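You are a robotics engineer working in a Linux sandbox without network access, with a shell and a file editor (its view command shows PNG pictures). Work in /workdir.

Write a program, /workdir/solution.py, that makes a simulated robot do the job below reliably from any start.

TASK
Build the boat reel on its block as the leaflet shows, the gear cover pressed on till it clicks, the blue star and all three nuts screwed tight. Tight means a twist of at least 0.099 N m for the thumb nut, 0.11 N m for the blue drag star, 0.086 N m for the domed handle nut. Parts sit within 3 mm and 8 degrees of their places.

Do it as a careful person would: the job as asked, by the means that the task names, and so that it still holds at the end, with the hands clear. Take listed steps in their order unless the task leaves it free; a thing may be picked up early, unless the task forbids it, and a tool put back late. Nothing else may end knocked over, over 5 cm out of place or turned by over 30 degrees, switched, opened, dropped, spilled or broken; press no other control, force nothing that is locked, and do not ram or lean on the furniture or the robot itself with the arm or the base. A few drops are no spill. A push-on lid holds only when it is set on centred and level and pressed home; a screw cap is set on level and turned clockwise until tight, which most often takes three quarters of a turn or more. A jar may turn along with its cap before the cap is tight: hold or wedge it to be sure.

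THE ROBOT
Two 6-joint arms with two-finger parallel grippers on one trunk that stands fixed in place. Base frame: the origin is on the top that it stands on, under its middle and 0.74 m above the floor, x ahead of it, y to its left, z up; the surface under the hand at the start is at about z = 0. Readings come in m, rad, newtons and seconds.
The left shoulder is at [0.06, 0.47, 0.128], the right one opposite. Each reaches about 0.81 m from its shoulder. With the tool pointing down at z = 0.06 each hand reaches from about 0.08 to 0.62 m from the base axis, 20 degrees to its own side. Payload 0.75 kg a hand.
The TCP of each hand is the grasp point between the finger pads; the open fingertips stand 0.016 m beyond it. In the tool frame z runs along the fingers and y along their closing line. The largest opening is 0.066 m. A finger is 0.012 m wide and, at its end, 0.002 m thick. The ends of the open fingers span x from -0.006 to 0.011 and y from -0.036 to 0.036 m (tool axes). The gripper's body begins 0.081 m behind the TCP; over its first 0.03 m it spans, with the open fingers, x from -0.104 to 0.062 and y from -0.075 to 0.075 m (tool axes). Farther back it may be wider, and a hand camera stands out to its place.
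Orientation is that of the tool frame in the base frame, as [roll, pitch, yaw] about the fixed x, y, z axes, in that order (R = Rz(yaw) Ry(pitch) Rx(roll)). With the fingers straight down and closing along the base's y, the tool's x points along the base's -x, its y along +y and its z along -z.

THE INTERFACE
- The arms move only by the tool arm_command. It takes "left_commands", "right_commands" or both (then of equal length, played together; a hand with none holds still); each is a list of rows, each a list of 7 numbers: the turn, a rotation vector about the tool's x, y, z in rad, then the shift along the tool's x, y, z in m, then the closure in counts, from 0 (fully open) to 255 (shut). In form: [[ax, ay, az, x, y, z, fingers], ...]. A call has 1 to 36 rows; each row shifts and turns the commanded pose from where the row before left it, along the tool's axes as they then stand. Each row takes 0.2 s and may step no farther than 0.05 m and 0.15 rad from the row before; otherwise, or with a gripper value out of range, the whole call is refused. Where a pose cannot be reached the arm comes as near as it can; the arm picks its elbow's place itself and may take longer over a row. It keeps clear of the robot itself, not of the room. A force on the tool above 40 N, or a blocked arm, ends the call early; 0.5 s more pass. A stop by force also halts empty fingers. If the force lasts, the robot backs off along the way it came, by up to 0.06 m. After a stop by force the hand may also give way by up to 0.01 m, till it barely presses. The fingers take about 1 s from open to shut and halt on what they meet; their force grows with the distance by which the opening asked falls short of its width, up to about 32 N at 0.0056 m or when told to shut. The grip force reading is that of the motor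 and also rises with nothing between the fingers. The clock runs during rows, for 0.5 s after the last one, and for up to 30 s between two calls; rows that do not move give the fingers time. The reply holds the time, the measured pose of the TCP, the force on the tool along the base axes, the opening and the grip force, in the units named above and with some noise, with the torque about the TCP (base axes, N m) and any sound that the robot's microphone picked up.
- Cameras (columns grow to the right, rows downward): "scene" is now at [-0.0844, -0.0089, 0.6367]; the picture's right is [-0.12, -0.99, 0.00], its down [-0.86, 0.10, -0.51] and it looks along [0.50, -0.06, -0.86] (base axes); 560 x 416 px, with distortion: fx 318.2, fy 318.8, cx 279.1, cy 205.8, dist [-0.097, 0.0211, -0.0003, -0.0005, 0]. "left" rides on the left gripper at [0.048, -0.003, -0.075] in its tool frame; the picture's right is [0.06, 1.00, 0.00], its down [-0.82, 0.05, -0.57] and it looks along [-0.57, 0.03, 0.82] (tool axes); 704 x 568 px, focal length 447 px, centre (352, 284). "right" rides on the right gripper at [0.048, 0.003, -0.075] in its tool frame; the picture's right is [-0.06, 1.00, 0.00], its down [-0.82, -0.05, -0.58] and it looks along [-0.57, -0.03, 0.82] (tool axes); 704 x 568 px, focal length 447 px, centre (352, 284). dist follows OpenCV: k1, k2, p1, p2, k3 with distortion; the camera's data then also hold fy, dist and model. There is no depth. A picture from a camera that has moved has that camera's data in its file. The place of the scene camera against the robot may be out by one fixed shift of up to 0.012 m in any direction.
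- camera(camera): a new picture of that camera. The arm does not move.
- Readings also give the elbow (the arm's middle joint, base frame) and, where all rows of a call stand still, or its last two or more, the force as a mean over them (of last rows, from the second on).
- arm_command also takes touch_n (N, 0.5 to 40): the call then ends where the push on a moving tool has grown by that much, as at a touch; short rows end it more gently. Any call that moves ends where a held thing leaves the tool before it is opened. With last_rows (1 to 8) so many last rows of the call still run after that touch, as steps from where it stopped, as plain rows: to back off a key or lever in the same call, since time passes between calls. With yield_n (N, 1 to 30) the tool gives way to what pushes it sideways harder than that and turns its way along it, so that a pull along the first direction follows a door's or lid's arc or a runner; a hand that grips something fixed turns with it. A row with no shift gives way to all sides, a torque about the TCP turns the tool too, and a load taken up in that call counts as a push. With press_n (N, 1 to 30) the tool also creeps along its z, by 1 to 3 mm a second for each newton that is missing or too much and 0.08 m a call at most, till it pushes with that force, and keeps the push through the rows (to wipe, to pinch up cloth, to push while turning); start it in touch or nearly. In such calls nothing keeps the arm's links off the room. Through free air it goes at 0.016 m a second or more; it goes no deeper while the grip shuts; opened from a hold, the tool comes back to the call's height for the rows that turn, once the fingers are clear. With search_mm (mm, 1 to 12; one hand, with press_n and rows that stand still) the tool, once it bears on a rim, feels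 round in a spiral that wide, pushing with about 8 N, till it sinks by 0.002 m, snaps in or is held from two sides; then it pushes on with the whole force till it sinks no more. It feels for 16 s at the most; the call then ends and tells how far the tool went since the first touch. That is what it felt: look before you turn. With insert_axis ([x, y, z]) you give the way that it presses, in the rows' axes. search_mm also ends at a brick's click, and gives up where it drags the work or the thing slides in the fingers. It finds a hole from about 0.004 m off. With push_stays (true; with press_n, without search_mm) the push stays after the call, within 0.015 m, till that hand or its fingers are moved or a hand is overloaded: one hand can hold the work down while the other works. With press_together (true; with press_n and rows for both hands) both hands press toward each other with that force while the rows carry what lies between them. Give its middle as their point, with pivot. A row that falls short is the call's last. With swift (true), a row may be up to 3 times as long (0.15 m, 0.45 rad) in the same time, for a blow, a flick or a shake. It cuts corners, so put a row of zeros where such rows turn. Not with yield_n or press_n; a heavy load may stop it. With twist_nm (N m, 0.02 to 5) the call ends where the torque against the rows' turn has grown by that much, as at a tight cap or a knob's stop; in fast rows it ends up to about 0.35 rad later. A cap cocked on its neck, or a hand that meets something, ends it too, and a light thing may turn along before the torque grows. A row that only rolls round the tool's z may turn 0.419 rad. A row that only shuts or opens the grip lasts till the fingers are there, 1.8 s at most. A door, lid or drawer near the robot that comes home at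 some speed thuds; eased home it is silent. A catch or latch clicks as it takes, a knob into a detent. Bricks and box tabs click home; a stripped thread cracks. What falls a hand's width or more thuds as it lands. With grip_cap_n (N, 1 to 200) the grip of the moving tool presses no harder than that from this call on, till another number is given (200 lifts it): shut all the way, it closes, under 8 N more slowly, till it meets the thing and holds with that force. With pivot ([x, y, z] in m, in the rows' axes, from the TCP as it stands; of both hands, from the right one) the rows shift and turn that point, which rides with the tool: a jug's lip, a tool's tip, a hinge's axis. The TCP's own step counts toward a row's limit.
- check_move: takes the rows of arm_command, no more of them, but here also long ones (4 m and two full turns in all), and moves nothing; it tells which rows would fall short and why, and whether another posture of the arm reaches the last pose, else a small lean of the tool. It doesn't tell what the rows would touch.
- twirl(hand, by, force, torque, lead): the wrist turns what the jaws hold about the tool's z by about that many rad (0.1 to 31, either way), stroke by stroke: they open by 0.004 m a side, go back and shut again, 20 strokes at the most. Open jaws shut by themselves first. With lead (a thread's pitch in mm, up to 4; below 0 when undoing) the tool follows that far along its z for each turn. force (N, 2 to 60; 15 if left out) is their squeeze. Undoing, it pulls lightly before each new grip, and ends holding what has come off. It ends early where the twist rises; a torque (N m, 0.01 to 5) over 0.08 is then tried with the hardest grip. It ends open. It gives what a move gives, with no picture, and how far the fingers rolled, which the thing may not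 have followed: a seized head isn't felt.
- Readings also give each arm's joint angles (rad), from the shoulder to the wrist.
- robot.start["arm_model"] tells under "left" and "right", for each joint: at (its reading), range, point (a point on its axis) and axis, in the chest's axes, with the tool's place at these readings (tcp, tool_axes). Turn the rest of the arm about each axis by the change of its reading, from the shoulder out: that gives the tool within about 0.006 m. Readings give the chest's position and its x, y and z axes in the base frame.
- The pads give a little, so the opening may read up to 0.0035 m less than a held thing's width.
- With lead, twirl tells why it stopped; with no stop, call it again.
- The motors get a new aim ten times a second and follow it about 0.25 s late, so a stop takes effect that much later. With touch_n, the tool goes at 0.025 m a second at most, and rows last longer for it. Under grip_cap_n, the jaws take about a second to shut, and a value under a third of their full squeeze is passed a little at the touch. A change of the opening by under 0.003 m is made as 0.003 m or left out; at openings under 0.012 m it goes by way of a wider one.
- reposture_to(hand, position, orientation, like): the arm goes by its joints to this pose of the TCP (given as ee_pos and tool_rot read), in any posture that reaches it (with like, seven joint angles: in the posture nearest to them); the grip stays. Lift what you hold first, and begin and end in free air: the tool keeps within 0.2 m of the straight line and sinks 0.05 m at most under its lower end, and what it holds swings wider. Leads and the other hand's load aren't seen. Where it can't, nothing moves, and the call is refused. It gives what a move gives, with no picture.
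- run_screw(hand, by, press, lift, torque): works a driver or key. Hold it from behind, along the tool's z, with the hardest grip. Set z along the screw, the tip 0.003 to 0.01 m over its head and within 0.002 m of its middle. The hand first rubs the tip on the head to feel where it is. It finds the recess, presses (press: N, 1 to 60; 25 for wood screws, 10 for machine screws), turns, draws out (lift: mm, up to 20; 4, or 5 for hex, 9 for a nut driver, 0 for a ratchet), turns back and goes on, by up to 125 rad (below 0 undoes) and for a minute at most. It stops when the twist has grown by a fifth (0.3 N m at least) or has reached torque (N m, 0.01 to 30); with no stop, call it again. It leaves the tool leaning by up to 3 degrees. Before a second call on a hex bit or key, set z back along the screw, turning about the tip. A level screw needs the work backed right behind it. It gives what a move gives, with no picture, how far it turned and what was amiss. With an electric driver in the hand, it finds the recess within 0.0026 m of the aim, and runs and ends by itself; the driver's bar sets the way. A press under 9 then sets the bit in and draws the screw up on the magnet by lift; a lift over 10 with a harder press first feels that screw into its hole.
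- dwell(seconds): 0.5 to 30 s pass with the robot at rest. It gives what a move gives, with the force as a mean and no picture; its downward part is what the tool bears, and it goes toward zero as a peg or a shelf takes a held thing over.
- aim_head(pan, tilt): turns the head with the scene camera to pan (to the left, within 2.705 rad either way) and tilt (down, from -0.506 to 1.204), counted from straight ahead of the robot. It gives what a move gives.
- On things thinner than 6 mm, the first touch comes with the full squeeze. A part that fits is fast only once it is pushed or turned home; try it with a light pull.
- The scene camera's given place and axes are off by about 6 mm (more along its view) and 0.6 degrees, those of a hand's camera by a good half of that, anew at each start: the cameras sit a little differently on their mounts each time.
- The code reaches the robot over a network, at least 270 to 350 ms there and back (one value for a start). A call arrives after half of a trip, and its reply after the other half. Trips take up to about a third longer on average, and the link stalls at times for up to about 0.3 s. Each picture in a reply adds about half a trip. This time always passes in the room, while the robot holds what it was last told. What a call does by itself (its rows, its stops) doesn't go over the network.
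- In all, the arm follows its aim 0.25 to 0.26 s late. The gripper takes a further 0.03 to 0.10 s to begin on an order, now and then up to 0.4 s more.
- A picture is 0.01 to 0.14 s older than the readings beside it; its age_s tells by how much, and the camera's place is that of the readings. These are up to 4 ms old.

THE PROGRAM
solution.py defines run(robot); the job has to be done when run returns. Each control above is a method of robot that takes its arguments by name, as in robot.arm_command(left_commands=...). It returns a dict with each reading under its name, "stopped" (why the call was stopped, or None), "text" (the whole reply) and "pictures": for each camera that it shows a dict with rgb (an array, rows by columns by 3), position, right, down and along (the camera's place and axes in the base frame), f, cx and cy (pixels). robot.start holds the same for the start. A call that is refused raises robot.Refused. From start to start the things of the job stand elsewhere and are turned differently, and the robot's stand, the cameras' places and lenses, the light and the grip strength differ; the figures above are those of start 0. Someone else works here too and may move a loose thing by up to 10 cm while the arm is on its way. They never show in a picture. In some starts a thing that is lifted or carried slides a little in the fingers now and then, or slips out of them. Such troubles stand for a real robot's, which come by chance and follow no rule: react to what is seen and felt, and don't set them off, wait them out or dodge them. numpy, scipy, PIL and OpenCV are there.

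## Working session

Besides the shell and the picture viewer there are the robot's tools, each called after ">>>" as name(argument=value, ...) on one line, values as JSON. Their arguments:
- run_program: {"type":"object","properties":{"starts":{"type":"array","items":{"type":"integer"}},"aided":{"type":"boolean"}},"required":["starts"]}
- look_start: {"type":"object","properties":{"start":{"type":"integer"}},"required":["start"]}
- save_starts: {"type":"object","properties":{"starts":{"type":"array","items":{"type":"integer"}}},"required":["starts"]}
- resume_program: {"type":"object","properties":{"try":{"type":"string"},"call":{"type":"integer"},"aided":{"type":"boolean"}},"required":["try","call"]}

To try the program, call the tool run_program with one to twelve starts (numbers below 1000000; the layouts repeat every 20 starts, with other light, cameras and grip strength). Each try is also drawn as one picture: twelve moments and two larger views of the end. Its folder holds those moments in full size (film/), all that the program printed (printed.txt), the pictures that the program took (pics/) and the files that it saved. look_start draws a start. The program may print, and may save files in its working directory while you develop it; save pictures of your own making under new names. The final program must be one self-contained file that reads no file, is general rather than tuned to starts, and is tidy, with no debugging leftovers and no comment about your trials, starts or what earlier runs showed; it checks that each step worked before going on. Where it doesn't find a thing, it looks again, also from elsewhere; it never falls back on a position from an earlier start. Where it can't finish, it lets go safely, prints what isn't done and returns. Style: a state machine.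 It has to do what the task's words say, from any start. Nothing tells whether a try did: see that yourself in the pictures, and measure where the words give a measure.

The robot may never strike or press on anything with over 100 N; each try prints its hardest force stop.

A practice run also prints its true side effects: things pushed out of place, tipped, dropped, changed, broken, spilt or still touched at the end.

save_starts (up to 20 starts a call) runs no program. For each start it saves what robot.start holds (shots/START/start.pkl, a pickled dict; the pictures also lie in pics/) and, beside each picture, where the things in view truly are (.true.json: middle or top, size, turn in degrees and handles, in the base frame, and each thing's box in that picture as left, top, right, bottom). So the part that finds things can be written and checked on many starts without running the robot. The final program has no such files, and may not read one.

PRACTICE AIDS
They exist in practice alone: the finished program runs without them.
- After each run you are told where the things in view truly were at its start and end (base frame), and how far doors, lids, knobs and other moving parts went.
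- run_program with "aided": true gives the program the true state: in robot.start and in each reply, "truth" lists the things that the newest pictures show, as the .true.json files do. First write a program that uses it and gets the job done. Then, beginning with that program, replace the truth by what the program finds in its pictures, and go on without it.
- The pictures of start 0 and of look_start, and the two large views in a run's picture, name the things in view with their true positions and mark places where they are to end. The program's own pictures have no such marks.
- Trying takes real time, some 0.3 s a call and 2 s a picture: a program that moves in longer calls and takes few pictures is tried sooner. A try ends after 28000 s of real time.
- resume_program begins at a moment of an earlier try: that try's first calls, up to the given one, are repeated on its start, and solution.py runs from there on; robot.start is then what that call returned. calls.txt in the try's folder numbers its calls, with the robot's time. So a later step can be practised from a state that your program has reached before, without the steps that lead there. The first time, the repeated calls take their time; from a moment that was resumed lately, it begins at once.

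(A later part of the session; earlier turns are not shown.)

```bash
cd /workdir; cat src/50_arm.py src/60_cell.py
```

```text
# ---------------------------------------------------------------- the arms

SHOULDER = np.array([0.06, -0.47, 0.128])
UPPER_ARM, FOREARM, HAND = np.array([0.05955, 0.0, 0.3]), 0.3, 0.1997
JOINTS_LOW = np.array([-1.2, -1.7, 0.45, -1.7, 0.25, -3.0])
JOINTS_HIGH = np.array([1.322, 1.19, 2.9, 1.7, 2.16, 3.0])
DOWN = np.diag([-1.0, 1.0, -1.0])
OPEN = 0.066
TIP = 0.016


def forward(mirror, q):
    """The tool's pose in the base frame, and the joints' twists. mirror is 1 on the right, -1 on the left."""
    p, R, twists = SHOULDER * [1, mirror, 1], np.eye(3), []
    links = (None, UPPER_ARM, FOREARM * UP, None, None, HAND * UP)
    for angle, link, rolls in zip(q, links, (True, False, False, True, False, True)):
        axis = mirror * R[:, 2] if rolls else R[:, 1]
        twists.append(np.r_[np.cross(p, axis), axis])
        R = R @ (rot_z(mirror * angle) if rolls else rot_y(angle))
        p = p if link is None else p + R @ link
    return Pose(p, R), np.array(twists).T


def inverse(mirror, p, R):
    """The joint angles for any number of tool poses. Beyond the reach, the elbow comes out straight."""
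    wrist = p - R[..., 2] * HAND - SHOULDER * [1, mirror, 1]
    upper, kink = np.linalg.norm(UPPER_ARM), math.atan2(UPPER_ARM[0], UPPER_ARM[2])
    waist = np.arctan2(wrist[..., 1], wrist[..., 0])
    bend = np.arccos(np.clip((np.sum(wrist ** 2, axis=-1) - upper ** 2 - FOREARM ** 2) / (2 * upper * FOREARM), -1, 1))
    pitch = (np.arctan2(np.hypot(wrist[..., 0], wrist[..., 1]), wrist[..., 2])
             - np.arctan2(FOREARM * np.sin(bend), upper + FOREARM * np.cos(bend)))
    c, s, cp, sp = np.cos(waist), np.sin(waist), np.cos(pitch + bend), np.sin(pitch + bend)
    rest = np.stack([np.stack([c * cp, s * cp, -sp], -1), np.stack([-s, c, 0 * c], -1),
                     np.stack([c * sp, s * sp, cp], -1)], -2) @ R
    return np.stack([mirror * waist, pitch - kink, bend + kink, mirror * np.arctan2(rest[..., 1, 2], rest[..., 0, 2]),
                     np.arccos(np.clip(rest[..., 2, 2], -1, 1)),
                     mirror * np.arctan2(rest[..., 2, 1], -rest[..., 2, 0])], -1)


def finger_shape(gap):
    """The edges of both fingers that the hand's camera sees, in the tool frame."""
    shape = Shape()
    for side in (1, -1):
        near, far = np.array([7.5, side * gap * 500, 16]), np.array([-2.55, side * gap * 500, 16])
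        outer = near + [0, side * 1.56, 0]
        back, inward = np.array([0.199, side * 0.447, -1]), np.array([-0.358, side * 0.1, -1])
        shape.segment(near - [1, 0, 0], far + [1, 0, 0], [0, -side, 0], DARK, 8)
        shape.segment(near + [0, side * 0.4, 0], outer - [0, side * 0.4, 0], [1, 0, 0.3], DARK, 2)
        shape.segment(outer + back, outer + 28 * back, [1, side, 0], DARK, 16)
        shape.segment(far + inward, far + 45 * inward, [-1, -side, 0], DARK, 20)
    return shape


class Placed(Body):
    """A camera or a thing whose pose is estimated, on the table or riding on an arm's tool."""

    def __init__(self, belief, shape, pose, sigma, carrier=None):
        self.belief, self.shape, self.carrier = belief, shape, carrier
        self.place = Unknown(belief, pose, sigma)

    @property
    def pose(self):
        return self.carrier.pose * self.place.value if self.carrier else self.place.value

    def twists(self):
        """How it moves with each of the estimated errors."""
        rows = self.carrier.twists() if self.carrier else np.zeros((6, len(self.belief.cov)))
        rows[:, self.place.slot] = twists_about(self.pose.p, self.carrier.pose.R if self.carrier else np.eye(3))
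        return rows

    def hand_to(self, carrier):
        """Let it ride on another carrier (None: the table), where it is now."""
        pose, motion = self.pose, self.twists()
        self.carrier, self.place.value = carrier, carrier.pose.inv() * pose if carrier else pose
        frame = twists_about(pose.p, carrier.pose.R if carrier else np.eye(3))
        self.belief.redefine(self.place, np.linalg.solve(frame, motion - carrier.twists() if carrier else motion))


class Arm:
    """One arm: where its tool truly is on the board, and how to move it in spite of friction."""

    WOBBLE = np.array([0.4 * MM] * 3 + [0.1 * DEG] * 3)

    def __init__(self, robot, side, belief, base):
        self.robot, self.side, self.belief = robot, side, belief
        self.mirror = 1 if side == "right" else -1
        self.base = Unknown(belief, base, [8 * MM, 8 * MM, 1.5 * MM, 0.2 * DEG, 0.2 * DEG, 1 * DEG])
        self.offsets = Unknown(belief, np.zeros(6), np.array([2, 1.5, 2, 6, 3, 5]) * DEG)
        self.backlash = Unknown(belief, np.zeros(6), np.array([0.1, 0.05, 0.05, 0.15, 0.1, 0.15]) * DEG)
        self.sag = Unknown(belief, np.zeros(2), [1 * DEG] * 2)
        self.wobble = Unknown(belief, np.zeros(6), self.WOBBLE)
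        self.play, self.bias, self.friction = np.zeros(6), np.zeros(6), np.full(6, 0.003)
        self.aim = self._read_pose(robot.start)
        self.q, self.gap, self.closure = inverse(self.mirror, self.aim.p, self.aim.R), OPEN, 0
        self.given_mount = self.aim.inv() * View(robot.start["pictures"][side]).pose
        self.camera = Placed(belief, None, self.given_mount, [3.5 * MM, 2 * MM, 4.5 * MM] + [0.4 * DEG] * 3, self)
        self.fingers = Placed(belief, finger_shape(OPEN), Pose(), [0.1 * MM] * 3 + [0.05 * DEG] * 3, self)
        self._update()
        tool_shift = np.linalg.inv(twists_about(self.pose.p, np.eye(3)))[:3] @ self.twists()
        tool_shift[:, self.base.slot] = 0
        belief.observe(tool_shift, np.zeros(3), [8 * MM] * 3)

    def _read_pose(self, reply):
        return Pose(reply[self.side + "_ee_pos"], Rotation.from_euler("xyz", reply[self.side + "_tool_rot"]).as_matrix())

    @staticmethod
    def _levers(q):
        """How hard gravity bends the shoulder and the elbow, from the middle of the work area on."""
        fore = np.sin(q[..., 1] + q[..., 2])
        return np.stack([0.55 * (np.sin(q[..., 1] + 0.2) - 0.5) + 0.45 * (fore - 1), fore - 1], -1)

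    def _errors(self, q):
        errors = self.offsets.value + self.backlash.value * self.play + 0 * q
        errors[..., 1:3] += self.sag.value * self._levers(q)
        return errors

    def _update(self):
        """Work out the true pose anew if the readings or the estimates have changed."""
        key = np.r_[self.q + self._errors(self.q), self.base.value.p, self.wobble.value].tobytes()
        if key != getattr(self, "_key", None):
            tool, self._joint_twists = forward(self.mirror, self.q + self._errors(self.q))
            self._key, self._pose = key, (self.base.value * tool).nudged(self.wobble.value)

    @property
    def pose(self):
        self._update()
        return self._pose

    def twists(self):
        self._update()
        base, rows = self.base.value, np.zeros((6, len(self.belief.cov)))
        joints = twists_about(base.p, base.R) @ self._joint_twists
        rows[:, self.base.slot] = twists_about(base.p, np.eye(3))
        rows[:, self.offsets.slot] = joints
        rows[:, self.backlash.slot] = joints * self.play
        rows[:, self.sag.slot] = joints[:, 1:3] * self._levers(self.q)
        rows[:, self.wobble.slot] = twists_about(self._pose.p, np.eye(3))
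        return rows

    def joints_for(self, p, R):
        """The joint readings at which the tool truly has these poses."""
        back, wobble = self.base.value.inv(), self.wobble.value
        q = inverse(self.mirror, back(p - wobble[:3]), back.R @ rot(-wobble[3:]) @ R)
        q = q - self._errors(q - self.offsets.value)
        q[..., 5] = wrap(q[..., 5])
        return q

    def room(self, p, R):
        """How far the joints stay from their limits at these poses (rad; below 0: out of reach)."""
        q = self.joints_for(p, R)
        straight = q[..., 2] + self.offsets.value[2] - 0.3
        radius = np.linalg.norm(UPPER_ARM) * np.sin(q[..., 1] + 0.196) + FOREARM * np.sin(q[..., 1] + q[..., 2])
        limits = np.minimum(q - JOINTS_LOW, JOINTS_HIGH - q).min(axis=-1)
        return np.minimum(np.minimum(limits, straight), 3 * (radius - 0.16))

    def _moved_to(self, q, via=()):
        """Take in new joint readings, reached by way of the given ones."""
        way = np.diff([self.q, *via, q], axis=0)
        for step in way:
            self.play = np.clip(self.play + step / 0.002, -1, 1)
        keep = math.exp(-np.sum(np.abs(way) * [1, 1, 1, 0.5, 0.5, 0.15]) / 0.6)
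        rows = np.zeros((6, len(self.belief.cov)))
        rows[:, self.wobble.slot] = keep * np.eye(6)
        self.belief.redefine(self.wobble, rows)
        self.belief.loosen(self.wobble, self.WOBBLE * math.sqrt(1 - keep ** 2))
        self.q, self.wobble.value = q, keep * self.wobble.value

    def take_in(self, reply, via=()):
        read = self._read_pose(reply)
        self._moved_to(inverse(self.mirror, read.p, read.R), via)
        self.gap, self.reply = reply[self.side + "_finger_gap"], reply

    def picture(self):
        """A new view from this hand, with the fingers masked."""
        view = View(self.robot.camera(camera=self.side)["pictures"][self.side])
        covered, y = np.zeros((view.height, view.width), np.uint8), self.gap * 500
        finger = np.array([[7.5, y, 16], [7.5, y + 1.6, 16], [16.5, y + 21.7, -29], [16.5, y + 120, -29],
                           [-25, y + 120, -50], [-26.1, y + 6.6, -50], [-2.5, y, 16]]) * MM
        for side in (1, -1):
            corners = view.project(finger * [1, side, 1], self.camera.place.value)[0]
            cv2.fillPoly(covered, [np.round(corners).astype(np.int32)], 1)
        view.free, view.pose = cv2.dilate(covered, np.ones((9, 9), np.uint8)) == 0, self.camera.pose
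        return view

    def _rows(self, aims):
        rows = []
        for aim in aims:
            turn, shift = rotvec(self.aim.R.T @ aim.R), aim.p - self.aim.p
            count = math.ceil(max(np.linalg.norm(turn) / 0.145, np.linalg.norm(shift) / 0.048, 1e-6))
            for k in range(count):
                axes = self.aim.R @ rot(turn * k / count)
                rows.append([*map(float, turn / count), *map(float, axes.T @ shift / count), self.closure])
            self.aim = aim
        return rows

    def send(self, rows, via=(), **options):
        for first in range(0, len(rows), 36):
            reply = self.robot.arm_command(**{self.side + "_commands": rows[first:first + 36]}, **options)
            if reply["stopped"]:
                break
        self.take_in(reply, via)
        return reply

    def drive(self, path, free=True, **options):
        """Lead the joints through the path. Each aim runs ahead by the joint's friction.

        In free air, what is left over at the end goes into the estimates of friction and sag.
        """
        at, lead, aims = self.q.copy(), np.zeros(6), []
        for q in path:
            moves = np.abs(q - at) > [0.0006, 0.0005, 0.0006, 0.0008, 0.0008, 0.003]
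            lead, at = np.where(moves, np.sign(q - at), lead), np.where(moves, q, at)
            aims.append(forward(self.mirror, at + self.bias + lead * self.friction)[0])
        reply = self.send(self._rows(aims + aims[-1:]), path[:-1], **options)
        if free:
            left = np.clip(at - self.q, -0.02, 0.02)
            self.bias += 0.5 * left
            self.friction = np.clip(self.friction + 0.15 * left * lead, 0.0005, 0.025)
        return reply

    def learn_friction(self):
        """Rock all joints slowly to and fro, and see how far each trails its aim."""
        middle, trails = inverse(self.mirror, self.aim.p, self.aim.R) - [0.03, 0.02, 0, 0, 0, 0], []
        for side in (1, -1, 1, -1):
            swing = side * np.array([0.015, 0.025, 0.02, 0.03, 0.02, 0.025])
            self.send(self._rows([forward(self.mirror, middle + share * swing)[0] for share in np.linspace(0, 1, 8)]))
            trails.append(middle + swing - self.q)
        self.bias = np.mean(trails, axis=0)
        self.friction = np.maximum(np.mean(trails[::2], axis=0) - self.bias, 0.001)

    def line(self, start, goal, pace, ease):
        """Joint readings along a straight line, from the readings start to the tool pose goal."""
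        first = (self.base.value * forward(self.mirror, start + self._errors(start))[0]).nudged(self.wobble.value)
        end = self.joints_for(goal.p, goal.R)
        swing = rotvec(turn_between(first.R[:, 2], goal.R[:, 2]))
        count = math.ceil(max(np.linalg.norm(goal.p - first.p) / pace, np.linalg.norm(swing) / (3 * pace),
                              abs(end[5] - start[5]) / 0.14, 1e-6))
        shares = np.arange(1, count + 1) / count
        if ease:
            shares = np.r_[shares[:-1], 1 - np.array([0.5, 0.22, 0.08, 0.02, 0]) / count]
        path = self.joints_for(first.p + shares[:, None] * (goal.p - first.p),
                               np.array([rot(swing * share) @ first.R for share in shares]))
        path[:, 5] = start[5] + shares * (end[5] - start[5])
        return list(path)

    def go(self, *goals, pace=0.03, **options):
        """Move the tool in straight lines through the poses."""
        path = [self.q]
        for goal in goals:
            path += self.line(path[-1], goal, pace, goal is goals[-1])
        return self.drive(path[1:], **options)

    def edge(self, shift, turn=0.0, point=(0, 0, 0), **options):
        """Shift a point of the tool a little and roll the tool, by the shoulder and the wrist alone."""
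        joints = twists_about(self.base.value.p, self.base.value.R) @ self._joint_twists
        speeds = np.linalg.inv(twists_about(self.pose(point), np.eye(3))) @ joints
        used, step = [1, 3, 4, 5], np.zeros(6)
        step[used] = np.linalg.solve(np.vstack([speeds[:3], speeds[5]])[:, used], np.r_[shift, turn])
        step[5] *= abs(step[5]) > 0.008
        count = max(3, math.ceil(np.linalg.norm(shift) / (2 * MM)))
        return self.drive([self.q + step * (k + 1) / count for k in range(count)], **options)

    def settle(self, goal, point=(0, 0, 0), within=0.4 * MM, tries=6):
        """Correct what friction has left over, till a point of the tool is where it would be at goal."""
        for _ in range(tries):
            shift, turn = goal(point) - self.pose(point), goal.minus(self.pose)[3:]
            if np.linalg.norm(shift) > 5 * MM or np.linalg.norm(turn[:2]) > 1.8 * DEG:
                self.go(goal)
            elif np.linalg.norm(shift[:2]) > within or abs(shift[2]) > 2 * within or abs(turn[2]) > 0.8 * DEG:
                self.edge(shift, turn[2], point)
            else:
                return True
        return False

    def grip(self, gap, rest=2, **options):
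        """Open or close the fingers to a gap."""
        self.closure = int(round(255 * np.clip(1 - gap / OPEN, 0, 1)))
        return self.send([[0, 0, 0, 0, 0, 0, self.closure]] * (1 + rest), **options)
# ---------------------------------------------------------------- the work place

class Trouble(Exception):
    """A step did not work."""


def level(yaw):
    """The tool pointing down, turned about the vertical."""
    return rot_z(yaw) @ DOWN


def board_in(view):
    """The pose of the board in a view from the head, or None."""
    cues = colour_cues(cv2.blur(view.rgb, (3, 3)))
    pixels = np.stack(np.meshgrid(np.arange(view.width), np.arange(view.height)), -1)
    places = view.on_level(pixels, BOARD_TOP)
    near = (places[..., 0] > 0.02) & (places[..., 0] < 0.6) & (np.abs(places[..., 1]) < 0.45)
    if near.sum() < 1000:
        return None
    low, high = np.percentile(cues[near, BLUE], [30, 90])
    blue = cv2.morphologyEx((near & (cues[..., BLUE] > (low + high) / 2)).astype(np.uint8), cv2.MORPH_OPEN, np.ones((5, 5)))
    count, labels, stats, _ = cv2.connectedComponentsWithStats(blue)
    if count < 2:
        return None
    flat = places[labels == 1 + np.argmax(stats[1:, cv2.CC_STAT_AREA])][:, :2]
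    centre, size, angle = cv2.minAreaRect(flat.astype(np.float32))
    if abs(max(size) - 0.545) > 0.04 or abs(min(size) - 0.295) > 0.04:
        return None
    return Pose([*centre, 0], rot_z(wrap(angle * DEG + (size[0] > size[1]) * math.pi / 2, math.pi)))


class Cell:
    """The robot and what it knows of its surroundings, in the board's axes."""

    def __init__(self, robot):
        self.robot, self.belief = robot, Belief()
        self.arms, self.things = {}, {}

    def find_board(self):
        """Spread the arms, look down with the head and set up the board's axes."""
        self.arms = {side: Arm(self.robot, side, self.belief, Pose()) for side in ("left", "right")}
        for arm in self.arms.values():
            self.park(arm)
        for pan, tilt in ((0, 1.1), (0.15, 1.0), (-0.15, 1.2)):
            self.robot.aim_head(pan=pan, tilt=tilt)
            view = View(self.robot.camera(camera="scene")["pictures"]["scene"])
            board = board_in(view)
            if board:
                break
        else:
            raise Trouble("the board is not to be seen")
        self.base = board.inv()
        for arm in self.arms.values():
            arm.base.value = self.base
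        self.board = Placed(self.belief, board_shape(), Pose(), [0.0] * 6)
        self.frame = Placed(self.belief, frame_shape(), Pose(SPINDLE), [0.2 * MM, 0.2 * MM, 0, 0, 0, 0.1 * DEG])
        self.head = Placed(self.belief, None, self.base * view.pose, [10 * MM] * 3 + [1 * DEG] * 3)
        return view

    def park(self, arm):
        arm.go(arm.base.value * Pose([0.32, -0.47 * arm.mirror, 0.24], DOWN), pace=0.04)

    def bodies(self):
        return [self.board, self.frame, *self.things.values()]

    def look(self, arm):
        """Take a picture with the hand's camera and fit what is known to it."""
        view = arm.picture()
        bodies = self.bodies()
        view.support = dict(zip(bodies, self.belief.absorb(view, arm.camera, bodies)))
        return view

    def calibrate(self, arm):
        """Learn where the camera sits on the hand and what the joints' readings are off by."""
        out = -arm.mirror
        arm.go(Pose([0.0, out * 0.12, 0.24], level(arm.mirror * 1.2)), pace=0.04)
        view = arm.picture()
        free, view.free = view.free, np.ones_like(view.free)
        self.belief.absorb(view, arm.camera, [arm.fingers], widest=18)
        view = arm.picture()
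        self.belief.lock_on(view, arm.camera, self.bodies())
        self.belief.absorb(view, arm.camera, self.bodies())
        for x, y, z, yaw in ((-0.03, 0.07, 0.19, 1.2), (-0.04, 0.04, 0.17, 2.4), (-0.04, 0.03, 0.16, 0.0),
                             (0.04, 0.12, 0.12, 2.0), (-0.05, 0.15, 0.1, 1.4)):
            arm.go(Pose([x, out * y, z], level(arm.mirror * yaw)))
            self.look(arm)
            if z == 0.19:
                arm.learn_friction()
```

```bash
cd /workdir; cat dev/lib.py dev/harness.py dev/x1.py dev/views.py dev/model1.py dev/fit5.py dev/ba.py; cat tools/truth.py; ls runs runs/013_start5 tools
```

```text
"""Loads the parts of the program into one namespace for offline work."""
import glob,os,json,pickle,sys
for _f in sorted(glob.glob('/workdir/src/*.py')): exec(compile(open(_f).read(),_f,'exec'))
from PIL import Image
np.set_printoptions(precision=2,suppress=True,linewidth=220,legacy="1.25")
def loadpic(png):
    d=json.load(open(png[:-4]+'.json')); d['rgb']=np.array(Image.open(png).convert('RGB')); return d
def draw(view,edges,scale=2,crop=None,spread=1.0):
    im=np.clip(view.rgb,0,255).astype(np.uint8).copy(); im[~view.free]//=2
    x0,y0,x1,y1=crop or (0,0,view.width,view.height)
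    im=cv2.resize(im[y0:y1,x0:x1],None,fx=scale,fy=scale,interpolation=cv2.INTER_CUBIC)
    for e in edges:
        if not len(e.points): continue
        m,w,world,_=e.match(view.pose,e.body.pose,spread)
        px=view.project(world)[0]
        for p,ww in zip(px,w/np.maximum(e.weights,1e-6)):
            c=((p-[x0,y0]+0.5)*scale-0.5)*16
            cv2.circle(im,(int(c[0]),int(c[1])),16,(0,255,0) if ww>0.5 else (255,0,255),-1,cv2.LINE_AA,4)
    return im
def tile(ims,cols,out='/workdir/pics/m.png'):
    h=max(i.shape[0] for i in ims);w=max(i.shape[1] for i in ims)
    W=np.zeros((h*((len(ims)+cols-1)//cols),w*cols,3),np.uint8)
    for k,i in enumerate(ims): W[k//cols*h:k//cols*h+i.shape[0],k%cols*w:k%cols*w+i.shape[1]]=i
    Image.fromarray(W).save(out)
def label(im,t): cv2.putText(im,str(t),(3,14),cv2.FONT_HERSHEY_SIMPLEX,0.5,(255,255,0),1,cv2.LINE_AA); return im
def ortho(view,pose,x0,x1,y0,y1,z,s=6,grid=10,gamma=0.7):
    """Top view in a part's axes (mm): picture right = -y, up = +x."""
    Y,X=np.meshgrid(np.arange(y1,y0,-1/s),np.arange(x1,x0,-1/s))
    P=pose(np.stack([X,Y,np.full_like(X,z)],-1)*MM)
    im=view.sample(view.project(P)[0]); im=(255*(np.clip(im,0,255)/255)**gamma).astype(np.uint8).copy()
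    for x in range(int(np.ceil(x0/grid))*grid,int(x1)+1,grid):
        cv2.putText(im,str(x),(0,int((x1-x)*s)+3),0,0.35,(255,255,0))
        for y in range(int(np.ceil(y0/grid))*grid,int(y1)+1,grid): cv2.circle(im,(int(round((y1-y)*s)),int(round((x1-x)*s))),1,(0,255,0),-1)
    for y in range(int(np.ceil(y0/grid))*grid,int(y1)+1,grid): cv2.putText(im,str(y),(int((y1-y)*s)-8,im.shape[0]-3),0,0.35,(255,255,0))
    return im
def plot(series,title='',w=560,h=260,lines=False):
    """series: list of (x,y[,colour])"""
    im=np.full((h,w,3),255,np.uint8); X=np.concatenate([s[0] for s in series]);Y=np.concatenate([s[1] for s in series])
    x0,x1,y0,y1=X.min(),X.max()+1e-9,Y.min(),Y.max()+1e-9
    fx=lambda x:int(40+(x-x0)/(x1-x0)*(w-50)); fy=lambda y:int(h-18-(y-y0)/(y1-y0)*(h-30))
    def ticks(a,b):
        s=10**np.floor(np.log10((b-a)/3)); s*=[1,2,5,10][np.searchsorted([1.5,3,7],(b-a)/5/s)]; return np.arange(np.ceil(a/s)*s,b,s)
    for t in ticks(x0,x1): cv2.line(im,(fx(t),0),(fx(t),h-16),(220,)*3); cv2.putText(im,'%g'%round(t,6),(fx(t)-8,h-4),0,.35,(0,0,0))
    for t in ticks(y0,y1): cv2.line(im,(36,fy(t)),(w,fy(t)),(220,)*3); cv2.putText(im,'%g'%round(t,6),(2,fy(t)+3),0,.35,(0,0,0))
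    for k,s in enumerate(series):
        c=[(200,0,0),(0,0,220),(0,150,0),(200,120,0),(150,0,150),(0,150,150)][k%6]; P=[(fx(a),fy(b)) for a,b in zip(s[0],s[1])]
        for p in P: cv2.circle(im,p,2,c,-1)
        if lines: cv2.polylines(im,[np.array(P)],False,c,1,cv2.LINE_AA)
    cv2.putText(im,title,(44,12),0,.45,(0,0,0)); return im
"""Development only: records all calls, replays them offline."""
import pickle, copy, numpy as np, cv2, os
def pack(r):
    r=dict(r)
    if r.get('pictures'): r['pictures']={k:dict(v,rgb=cv2.imencode('.png',np.ascontiguousarray(v['rgb']),[cv2.IMWRITE_PNG_COMPRESSION,1])[1]) for k,v in r['pictures'].items()}
    return r
def unpack(r):
    r=dict(r)
    if r.get('pictures'): r['pictures']={k:dict(v,rgb=cv2.imdecode(v['rgb'],1)) for k,v in r['pictures'].items()}
    return r
class Recorder:
    def __init__(s,robot,name='rec.pkl'):
        s._r=robot; s.start=robot.start; s.Refused=robot.Refused; s._f=open(name,'wb'); s.n=0; s.note('start',{},pack(robot.start))
    def note(s,name,kw,r): pickle.dump((name,kw,r),s._f); s._f.flush()
    def __getattr__(s,name):
        if name.startswith('_'): raise AttributeError(name)
        def f(**kw):
            r=getattr(s._r,name)(**kw); s.n+=1; s.note(name,kw,pack(r)); return r
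        return f
    def __reduce__(s): return (str,('robot',))
def records(path):
    f=open(path,'rb')
    while True:
        try: yield pickle.load(f)
        except EOFError: return
class End(Exception): pass
class Replay:
    """Gives back the recorded replies; calls are matched by name in order."""
    class Refused(Exception): pass
        s.L=[l for l in records(path) if l[0]!='note']; s.start=unpack(s.L[0][2]); s.n=0
    def note(s,*a): pass
    def __getattr__(s,name):
        if name.startswith('_'): raise AttributeError(name)
        def f(**kw):
            if s.n+1>=len(s.L): raise End()
            if name=='camera':
                while s.L[s.n+1][0]!='camera':
                    s.n+=1
                    if s.n+1>=len(s.L): raise End()
            elif s.L[s.n+1][0]=='camera':
                return next(l[2] for l in s.L[s.n::-1] if l[0]!='camera')
            s.n+=1; return unpack(s.L[s.n][2])
        return f
    def __reduce__(s): return (str,('robot',))
def setup(robot):
    cell=Cell(robot); v=cell.find_board(); cell.scene=v
    cell.things['plate']=Placed(cell.belief,plate_shape(),Pose([0,.1895,.021]),[1*MM,1*MM,.3*MM,.1*DEG,.1*DEG,1*DEG])
    return cell
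def true_things(robot):
    T=robot.camera(camera='scene')['truth']
    T=T['things'] if isinstance(T,dict) else T
    B=np.array([t for t in T if t['name']=='steel drag disc'][0]['centre'])*[1,1,0]-[.085,0,0]
    return [dict(t,centre=np.array(t['centre'])-B) for t in T]
def explore(robot):
    cell=setup(robot); T=true_things(robot); out=[]
    for arm in cell.arms.values():
        cell.calibrate(arm)
        arm.go(Pose(arm.pose.p*[1,1,0]+[0,0,.2],arm.pose.R))
        for t in sorted(T,key=lambda t:t['centre'][1]):
            c=t['centre']
            if t['name'].startswith('boat') or (c[1]>0.01)!=(arm.side=='left') or c[0]>0.13: continue
            top=t['foot_top_z'][1]; n=0
            far=np.abs(c[:2]-[-.06,0]).max()>0.125 and np.abs(c[:2]-[0,.165]).max()>0.1
            for yaw,lean in ((0.1,0),(1.6,0.45 if far else 0),(3.1,0),(-1.2,0)):
                for tilt in (0,.15,.3,.45):
                    R=rot_y(tilt)@level(arm.mirror*yaw)@rot_y(-lean)
                    g=Pose(c*[1,1,0]+[0,0,top]-R[:,2]*(0.045 if far else 0.06),R)
                    if arm.room(g.p,g.R)>0.01 and arm.room(g.p+[0,0,.05],g.R)>0.01: break
                else: continue
                if not far and g.p[2]<0.1: g.p[2]=0.1
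                h=max(g.p[2]+0.02,0.13)
                arm.go(Pose([*arm.pose.p[:2],h],arm.pose.R),Pose([*g.p[:2],h],g.R),g)
                view=cell.look(arm); out.append((t,arm.side,robot.n,(view.pose.p,view.pose.R),view.free))
        arm.go(Pose(arm.pose.p*[1,1,0]+[0,0,.15],arm.pose.R)); cell.park(arm)
        pickle.dump(out,open('views.pkl','wb'))
from lib import *
from harness import *
def load_views(run):
    L=list(records(f'/workdir/runs/{run}/rec.pkl')); out=[]
    for t,side,n,(p,R),free in pickle.load(open(f'/workdir/runs/{run}/views.pkl','rb')):
        v=View(unpack(L[n][2])['pictures'][side]); v.pose=Pose(p,R); v.free=free; v.t=t; v.side=side; out.append(v)
    return out
def crop(v,point,half,size=200,gamma=0.75):
    px,d=v.project(np.array([point])); r=half*v.f/d[0]
    g=np.linspace(-r,r,size); P=px[0]+np.stack(np.meshgrid(g,g),-1)
    return (255*(np.clip(cv2.remap(v.rgb,P[...,0].astype(np.float32),P[...,1].astype(np.float32),cv2.INTER_CUBIC),0,255)/255)**gamma).astype(np.uint8).copy()
from model0 import *
G1=dict(pickle.load(open('/workdir/dev/d3.pkl','rb'))[0])
for k in ('rr','lr','cx0','gr','gh','sdr','sdh'): G1.pop(k)
G1.update(er=2.5,ez=64,f3=37,f4=39,wr=4.56,
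 gear_r=17.5,gear_h=4.2,gear_z=9,bd_r=15,bd_h=4.3,bd_z=4,sd_r=15,sd_h=4.3,sd_z=4,
 sp_r=24.3,sp_z=39.6,sp_c=3.6,sp_h=2.6,sp_l=22.5,sp_f=1.5,pin_r=5.9,pin_h=2.7,pin_z=13,nut_r=7.7,nut_h=3.1,nut_z=15,nut_c=6,nut_k=3.7,
 sl_r=7,sl_h=4.5,sl_z=16,dom_r=7.7,dom_k=10,cov_r=23.5,cov_s=12,cov_d=24.5,cov_z=22,cov_b=10,cov_h=7.5,cov_bz=22.5,
 st_r=26.5,st_w=3.8,st_i=11,st_v=5.3,st_h=4.1,st_z=9,cr_z=4,cr_w=8.5,cr_e=6,cr_h=2.9,cr_k=42,cr_kr=6.5,cr_kz=26)
def gear(g): return Shape().cylinder(0,0,g['gear_r'],0,g['gear_z']).ring(0,0,g['gear_r'],g['gear_z'],BRASS,48).ring(0,0,g['gear_h'],g['gear_z'],BRASS,16,hole=True)
def bdisc(g): return Shape().cylinder(0,0,g['bd_r'],0,g['bd_z']).ring(0,0,g['bd_r'],g['bd_z'],DARK,32).ring(0,0,g['bd_r'],0.2,DARK,32)
def sdisc(g): return Shape().cylinder(0,0,g['sd_r'],0,g['sd_z']).ring(0,0,g['sd_r'],g['sd_z'],ANY,32).ring(0,0,g['sd_h'],g['sd_z'],LIGHT,16,hole=True)
def spool(g):
    z=g['sp_z']; f=g['sp_f']
    return Shape().cylinder(0,0,g['sp_r'],0,f).cylinder(0,0,g['sp_l'],f,z-f,BRASS,8).cylinder(0,0,g['sp_r'],z-f,z).ring(0,0,g['sp_r'],z,ANY,48).ring(0,0,g['sp_c'],z,ANY,16,hole=True).ring(0,0,g['sp_l'],f+.1,BRASS,40).ring(0,0,g['sp_r'],0.3,ANY,40)
def pinion(g): return Shape().cylinder(0,0,g['pin_r'],0,g['pin_z'],ANY,4).ring(0,0,g['pin_r'],g['pin_z'],ANY,24).ring(0,0,g['pin_h'],g['pin_z'],ANY,20,hole=True)
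def nut(g):
    k=g['nut_k'];z=g['nut_z']
    return Shape().cylinder(0,0,g['nut_r'],k,z,ANY,5).cylinder(0,0,g['nut_c'],0,k,ANY,2).ring(0,0,g['nut_r'],z,ANY,32).ring(0,0,g['nut_h'],z,ANY,20,hole=True).ring(0,0,g['nut_r'],k,ANY,24).ring(0,0,g['nut_c'],0,ANY,20)
def sleeve(g): return Shape().cylinder(0,0,g['sl_r'],0,g['sl_z'],BRASS,5).ring(0,0,g['sl_r'],g['sl_z'],ANY,32).ring(0,0,g['sl_h'],g['sl_z'],ANY,20,hole=True).ring(0,0,g['sl_r'],0,ANY,24)
def dome(g): return Shape().cylinder(0,0,g['dom_r'],0,g['dom_k'],BRASS,4).ring(0,0,g['dom_r'],g['dom_k'],BRASS,32).ring(0,0,g['dom_r'],0,ANY,24)
def egg(R,r,d):
    a=math.degrees(math.asin((R-r)/d)); return np.vstack([arc(0,d,r,a,180-a,13),arc(0,0,R,180-a,360+a,29)])
def cover(g):
    o=egg(g['cov_r'],g['cov_s'],g['cov_d'])
    return Shape().prism(o,0,g['cov_z']).outline(o,g['cov_z'],ANY,64).outline(o,0.2,ANY,48).ring(0,0,g['cov_b'],g['cov_bz'],BRASS,24).ring(0,0,g['cov_h'],g['cov_bz'],BRASS,20,hole=True)
def star(g):
    s=Shape().ring(0,0,g['st_h'],g['st_z'],BLUE,16,hole=True)
    for k in range(5):
        R=rot_z(k*72*DEG); P=np.array([[g['st_i'],-g['st_v'],0],[g['st_r']-1.5,-g['st_w'],0],[g['st_r']-1.5,g['st_w'],0],[g['st_i'],g['st_v'],0]])@R.T
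        T=np.array([[g['st_r'],-2.2,0],[g['st_r'],2.2,0]])@R.T
        s.prism(np.vstack([[0,0],P[:2,:2],T[:,:2],P[2:,:2]]),0,g['st_z'])
        for z in (0.2,g['st_z']):
            s.segment(P[0]+z*UP,P[1]+z*UP,-R[:,1],BLUE if z<1 else ANY,5).segment(P[2]+z*UP,P[3]+z*UP,R[:,1],BLUE if z<1 else ANY,5).segment(T[0]+z*UP,T[1]+z*UP,R[:,0],BLUE if z<1 else ANY,3)
    return s
def crank(g):
    z=g['cr_z']; s=Shape().ring(0,0,g['cr_h'],z,ANY,16,hole=True)
    s.prism(np.array([[g['cr_w'],0],[g['cr_e'],42],[-g['cr_e'],42],[-g['cr_w'],0],[-g['cr_e'],-42],[g['cr_e'],-42]]),0,z)
    for y in (1,-1):
        s.cylinder(0,y*g['cr_k'],g['cr_kr'],z+6,g['cr_kz']-2,DARK,3).ring(0,y*g['cr_k'],g['cr_kr']-1,g['cr_kz'],DARK,16)
        for x in (1,-1): s.segment([x*g['cr_w'],0,z],[x*(g['cr_w']+(g['cr_e']-g['cr_w'])*0.8),y*42*.8,z],[x,0,0],ANY,12)
    return s
BUILD={'spool with yellow line':spool,'steel pinion':pinion,'brass main gear':gear,'black drag disc':bdisc,'steel drag disc':sdisc,'brass spacer sleeve':sleeve,'crank handle':crank,'thumb nut':nut,'black gear cover':cover,'blue drag star':star,'domed handle nut':dome,'side plate':plate}
import sys; sys.path.insert(0,'/workdir/dev'); sys.path.insert(0,'/workdir/tools')
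from track import *
from model1 import *
from truth import things
obs=[]; parts={}
for run in ('013_start5','013_start19','010_start3','010_start2'):
    V,cell=track(run); s=int(run.split('start')[1]); T=things(s)
    B=np.array([t for t in T if t['name']=='steel drag disc'][0]['centre'])*[1,1,0]-[.085,0,0]
    scene=[(board,Pose()),(frame,Pose(SPINDLE))]
    for t in T:
        n=t['name']
        if n not in BUILD or (t['tilt']>2) or (s==19 and n[:5]=='spool'): continue
        p=np.array(t['centre'])-B; z=t['foot_top_z'][0]; yaw=t['yaw']*DEG+math.pi/2; sig=.4*MM
        if n=='side plate': p[1]+=.0105; sig=1*MM
        if n=='blue drag star': p[1]-=.0025*0; sig=3*MM
        if n=='black gear cover': p-=rot_z(yaw)@[0,.0062,0]; sig=2*MM
        if n in('brass main gear','black drag disc','steel drag disc'): sig=.1*MM
        var=Var(Pose([p[0],p[1],z],rot_z(yaw)),[sig,sig,.2*MM,1e-4,1e-4,1*DEG]); scene.append((BUILD[n],var)); parts[s,n,round(p[0],3)]=var
    if run[:3]=='010': V=[v for i,v in enumerate(V) if i%26<6 or i%4==0]
    for v in V: v.rgb=v.rgb.astype(np.float32); obs.append((v,Var(v.pose,[.003]*3+[1*DEG]*3),scene))
    print(run,len(V))
pickle.dump(([(v.run,v.n,v.side,v.q,v.play,(v.pose.p,v.pose.R),(v.mount.p,v.mount.R),v.gap) for v,_,_ in obs]),open('dev/d5.pkl','wb'))
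ims=[]
for key,z,half in (((5,'blue drag star'),9,35),((5,'black gear cover'),22,45),((5,'crank handle'),4,55),((5,'side plate'),8,60)):
    var=[v for k,v in parts.items() if k[:2]==key][0]
    vs=sorted([o[0] for o in obs if o[0].run=='013_start5'],key=lambda v:np.linalg.norm(v.project(var.pose.p)[0]-[352,120])+2000*np.linalg.norm(v.pose.p-var.pose.p))
    ims.append(ortho(vs[0],var.pose,-half*.7,half*.7,-half,half,z,s=400/half))
tile(ims,2)
"""Offline bundle adjustment of poses and shape dimensions on picture edges."""
from lib import *
class Var:
    def __init__(s,pose,sig): s.pose=pose; s.prior=pose; s.sig=np.array(sig,float)
def ba(obs,geo,free,schedule,gsig=3.0,verbose=True):
    """obs: list of (view, camVar, [(builder(geo)->Shape, poseVar or Pose, use)]) ; geo dict, free names."""
    g0=dict(geo)
    for reach,spread in schedule:
        vars_={}
        for v,cam,bs in obs:
            for x in [cam]+[b[1] for b in bs]:
                if isinstance(x,Var): vars_.setdefault(id(x),(x,len(vars_)*6))
        n=len(vars_)*6; N=n+len(free)
        cache={}
        def shape(b,k=None):
            if (b,k) not in cache:
                g=dict(geo)
                if k: g[k]+=0.01
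                cache[b,k]=b(g)
            return cache[b,k]
        E=[]
        for v,cam,bs in obs:
            v.pose=cam.pose if isinstance(cam,Var) else cam
            bodies=[Body(shape(b[0]),b[1].pose if isinstance(b[1],Var) else b[1]) for b in bs]
            for b,body in zip(bs,bodies):
                if len(b)>2 and not b[2]: continue
                e=Edges(v,body,bodies,reach)
                if not len(e.points): continue
                eye=body.pose.inv()(v.pose.p)
                D=np.stack([(shape(b[0],k).edges(eye)[0][e.index]-e.points)/0.01 for k in free],2) if free else np.zeros((len(e.points),3,0))
                E.append((e,cam,b[1],D))
        dg=np.zeros(len(free))
        for it in range(4):
            H=np.zeros((N,N));b_=np.zeros(N);ss=0;sw=0;tot=0
            for e,cam,pv,D in E:
                cp=cam.pose if isinstance(cam,Var) else cam; bp=pv.pose if isinstance(pv,Var) else pv
                m,w,X,G=e.match(cp,bp,spread,e.points+D@dg)
                cols=[];J=[]
                if isinstance(cam,Var): J.append(-np.c_[G,np.cross(X-cp.p,G)]); o=vars_[id(cam)][1]; cols+=range(o,o+6)
                if isinstance(pv,Var): J.append(np.c_[G,np.cross(X-bp.p,G)]); o=vars_[id(pv)][1]; cols+=range(o,o+6)
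                J.append(np.einsum('ni,nik->nk',G@bp.R,D)); cols+=range(n,N)
                J=np.hstack(J); H[np.ix_(cols,cols)]+=J.T@(J*w[:,None]); b_[cols]-=J.T@(w*m); ss+=(w*m*m).sum(); sw+=w.sum(); tot+=e.weights.sum()
            for x,o in vars_.values():
                H[o:o+6,o:o+6]+=np.diag(1/x.sig**2); b_[o:o+6]-=x.pose.minus(x.prior)/x.sig**2
            for i,k in enumerate(free): H[n+i,n+i]+=1/gsig**2; b_[n+i]-=(geo[k]+dg[i]-g0[k])/gsig**2
            d=np.linalg.solve(H,b_)
            for x,o in vars_.values(): x.pose=x.pose.nudged(d[o:o+6])
            dg+=d[n:]
        for i,k in enumerate(free): geo[k]+=dg[i]
        if verbose: print('reach',reach,'spread',spread,'rms %.2f'%np.sqrt(ss/sw),'found %.2f'%(sw/tot))
    sd=np.sqrt(np.diag(np.linalg.inv(H)))
    if verbose and free: print(' '.join('%s=%.2f(%.2f)'%(k,geo[k],sd[n+i]) for i,k in enumerate(free)))
    for v,cam,bs in obs: v.pose=cam.pose if isinstance(cam,Var) else cam
def show(o,geo,**kw):
    v,cam,bs=o
    v.pose=cam.pose if isinstance(cam,Var) else cam
    bodies=[Body(b[0](geo),b[1].pose if isinstance(b[1],Var) else b[1]) for b in bs]
    return draw(v,[Edges(v,b,bodies,3) for b in bodies],**kw)
def toolpose(r,h): return Pose(r[h+'_ee_pos'],Rotation.from_euler('xyz',r[h+'_tool_rot']).as_matrix())
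import json
def things(s):
    out=[]
    for c in ('scene','left','right'):
        for t in json.load(open(f'/workdir/shots/{s}/pics/000_{c}.true.json'))['things']:
            if not any(o['name']==t['name'] and o['centre']==t['centre'] for o in out): out.append(t)
    return out
runs:
002_start1
003_start0
004_start3
005_start19
005_start2
006_start3
007_start2
008_start2
009_start2
010_start2
010_start3
011_start0
012_start19
012_start2
012_start5
013_start19
013_start5

runs/013_start5:
calls.txt
film
film.png
log.txt
pics
printed.txt
rec.pkl
solution.py
views.pkl

tools:
mont.py
truth.py
```

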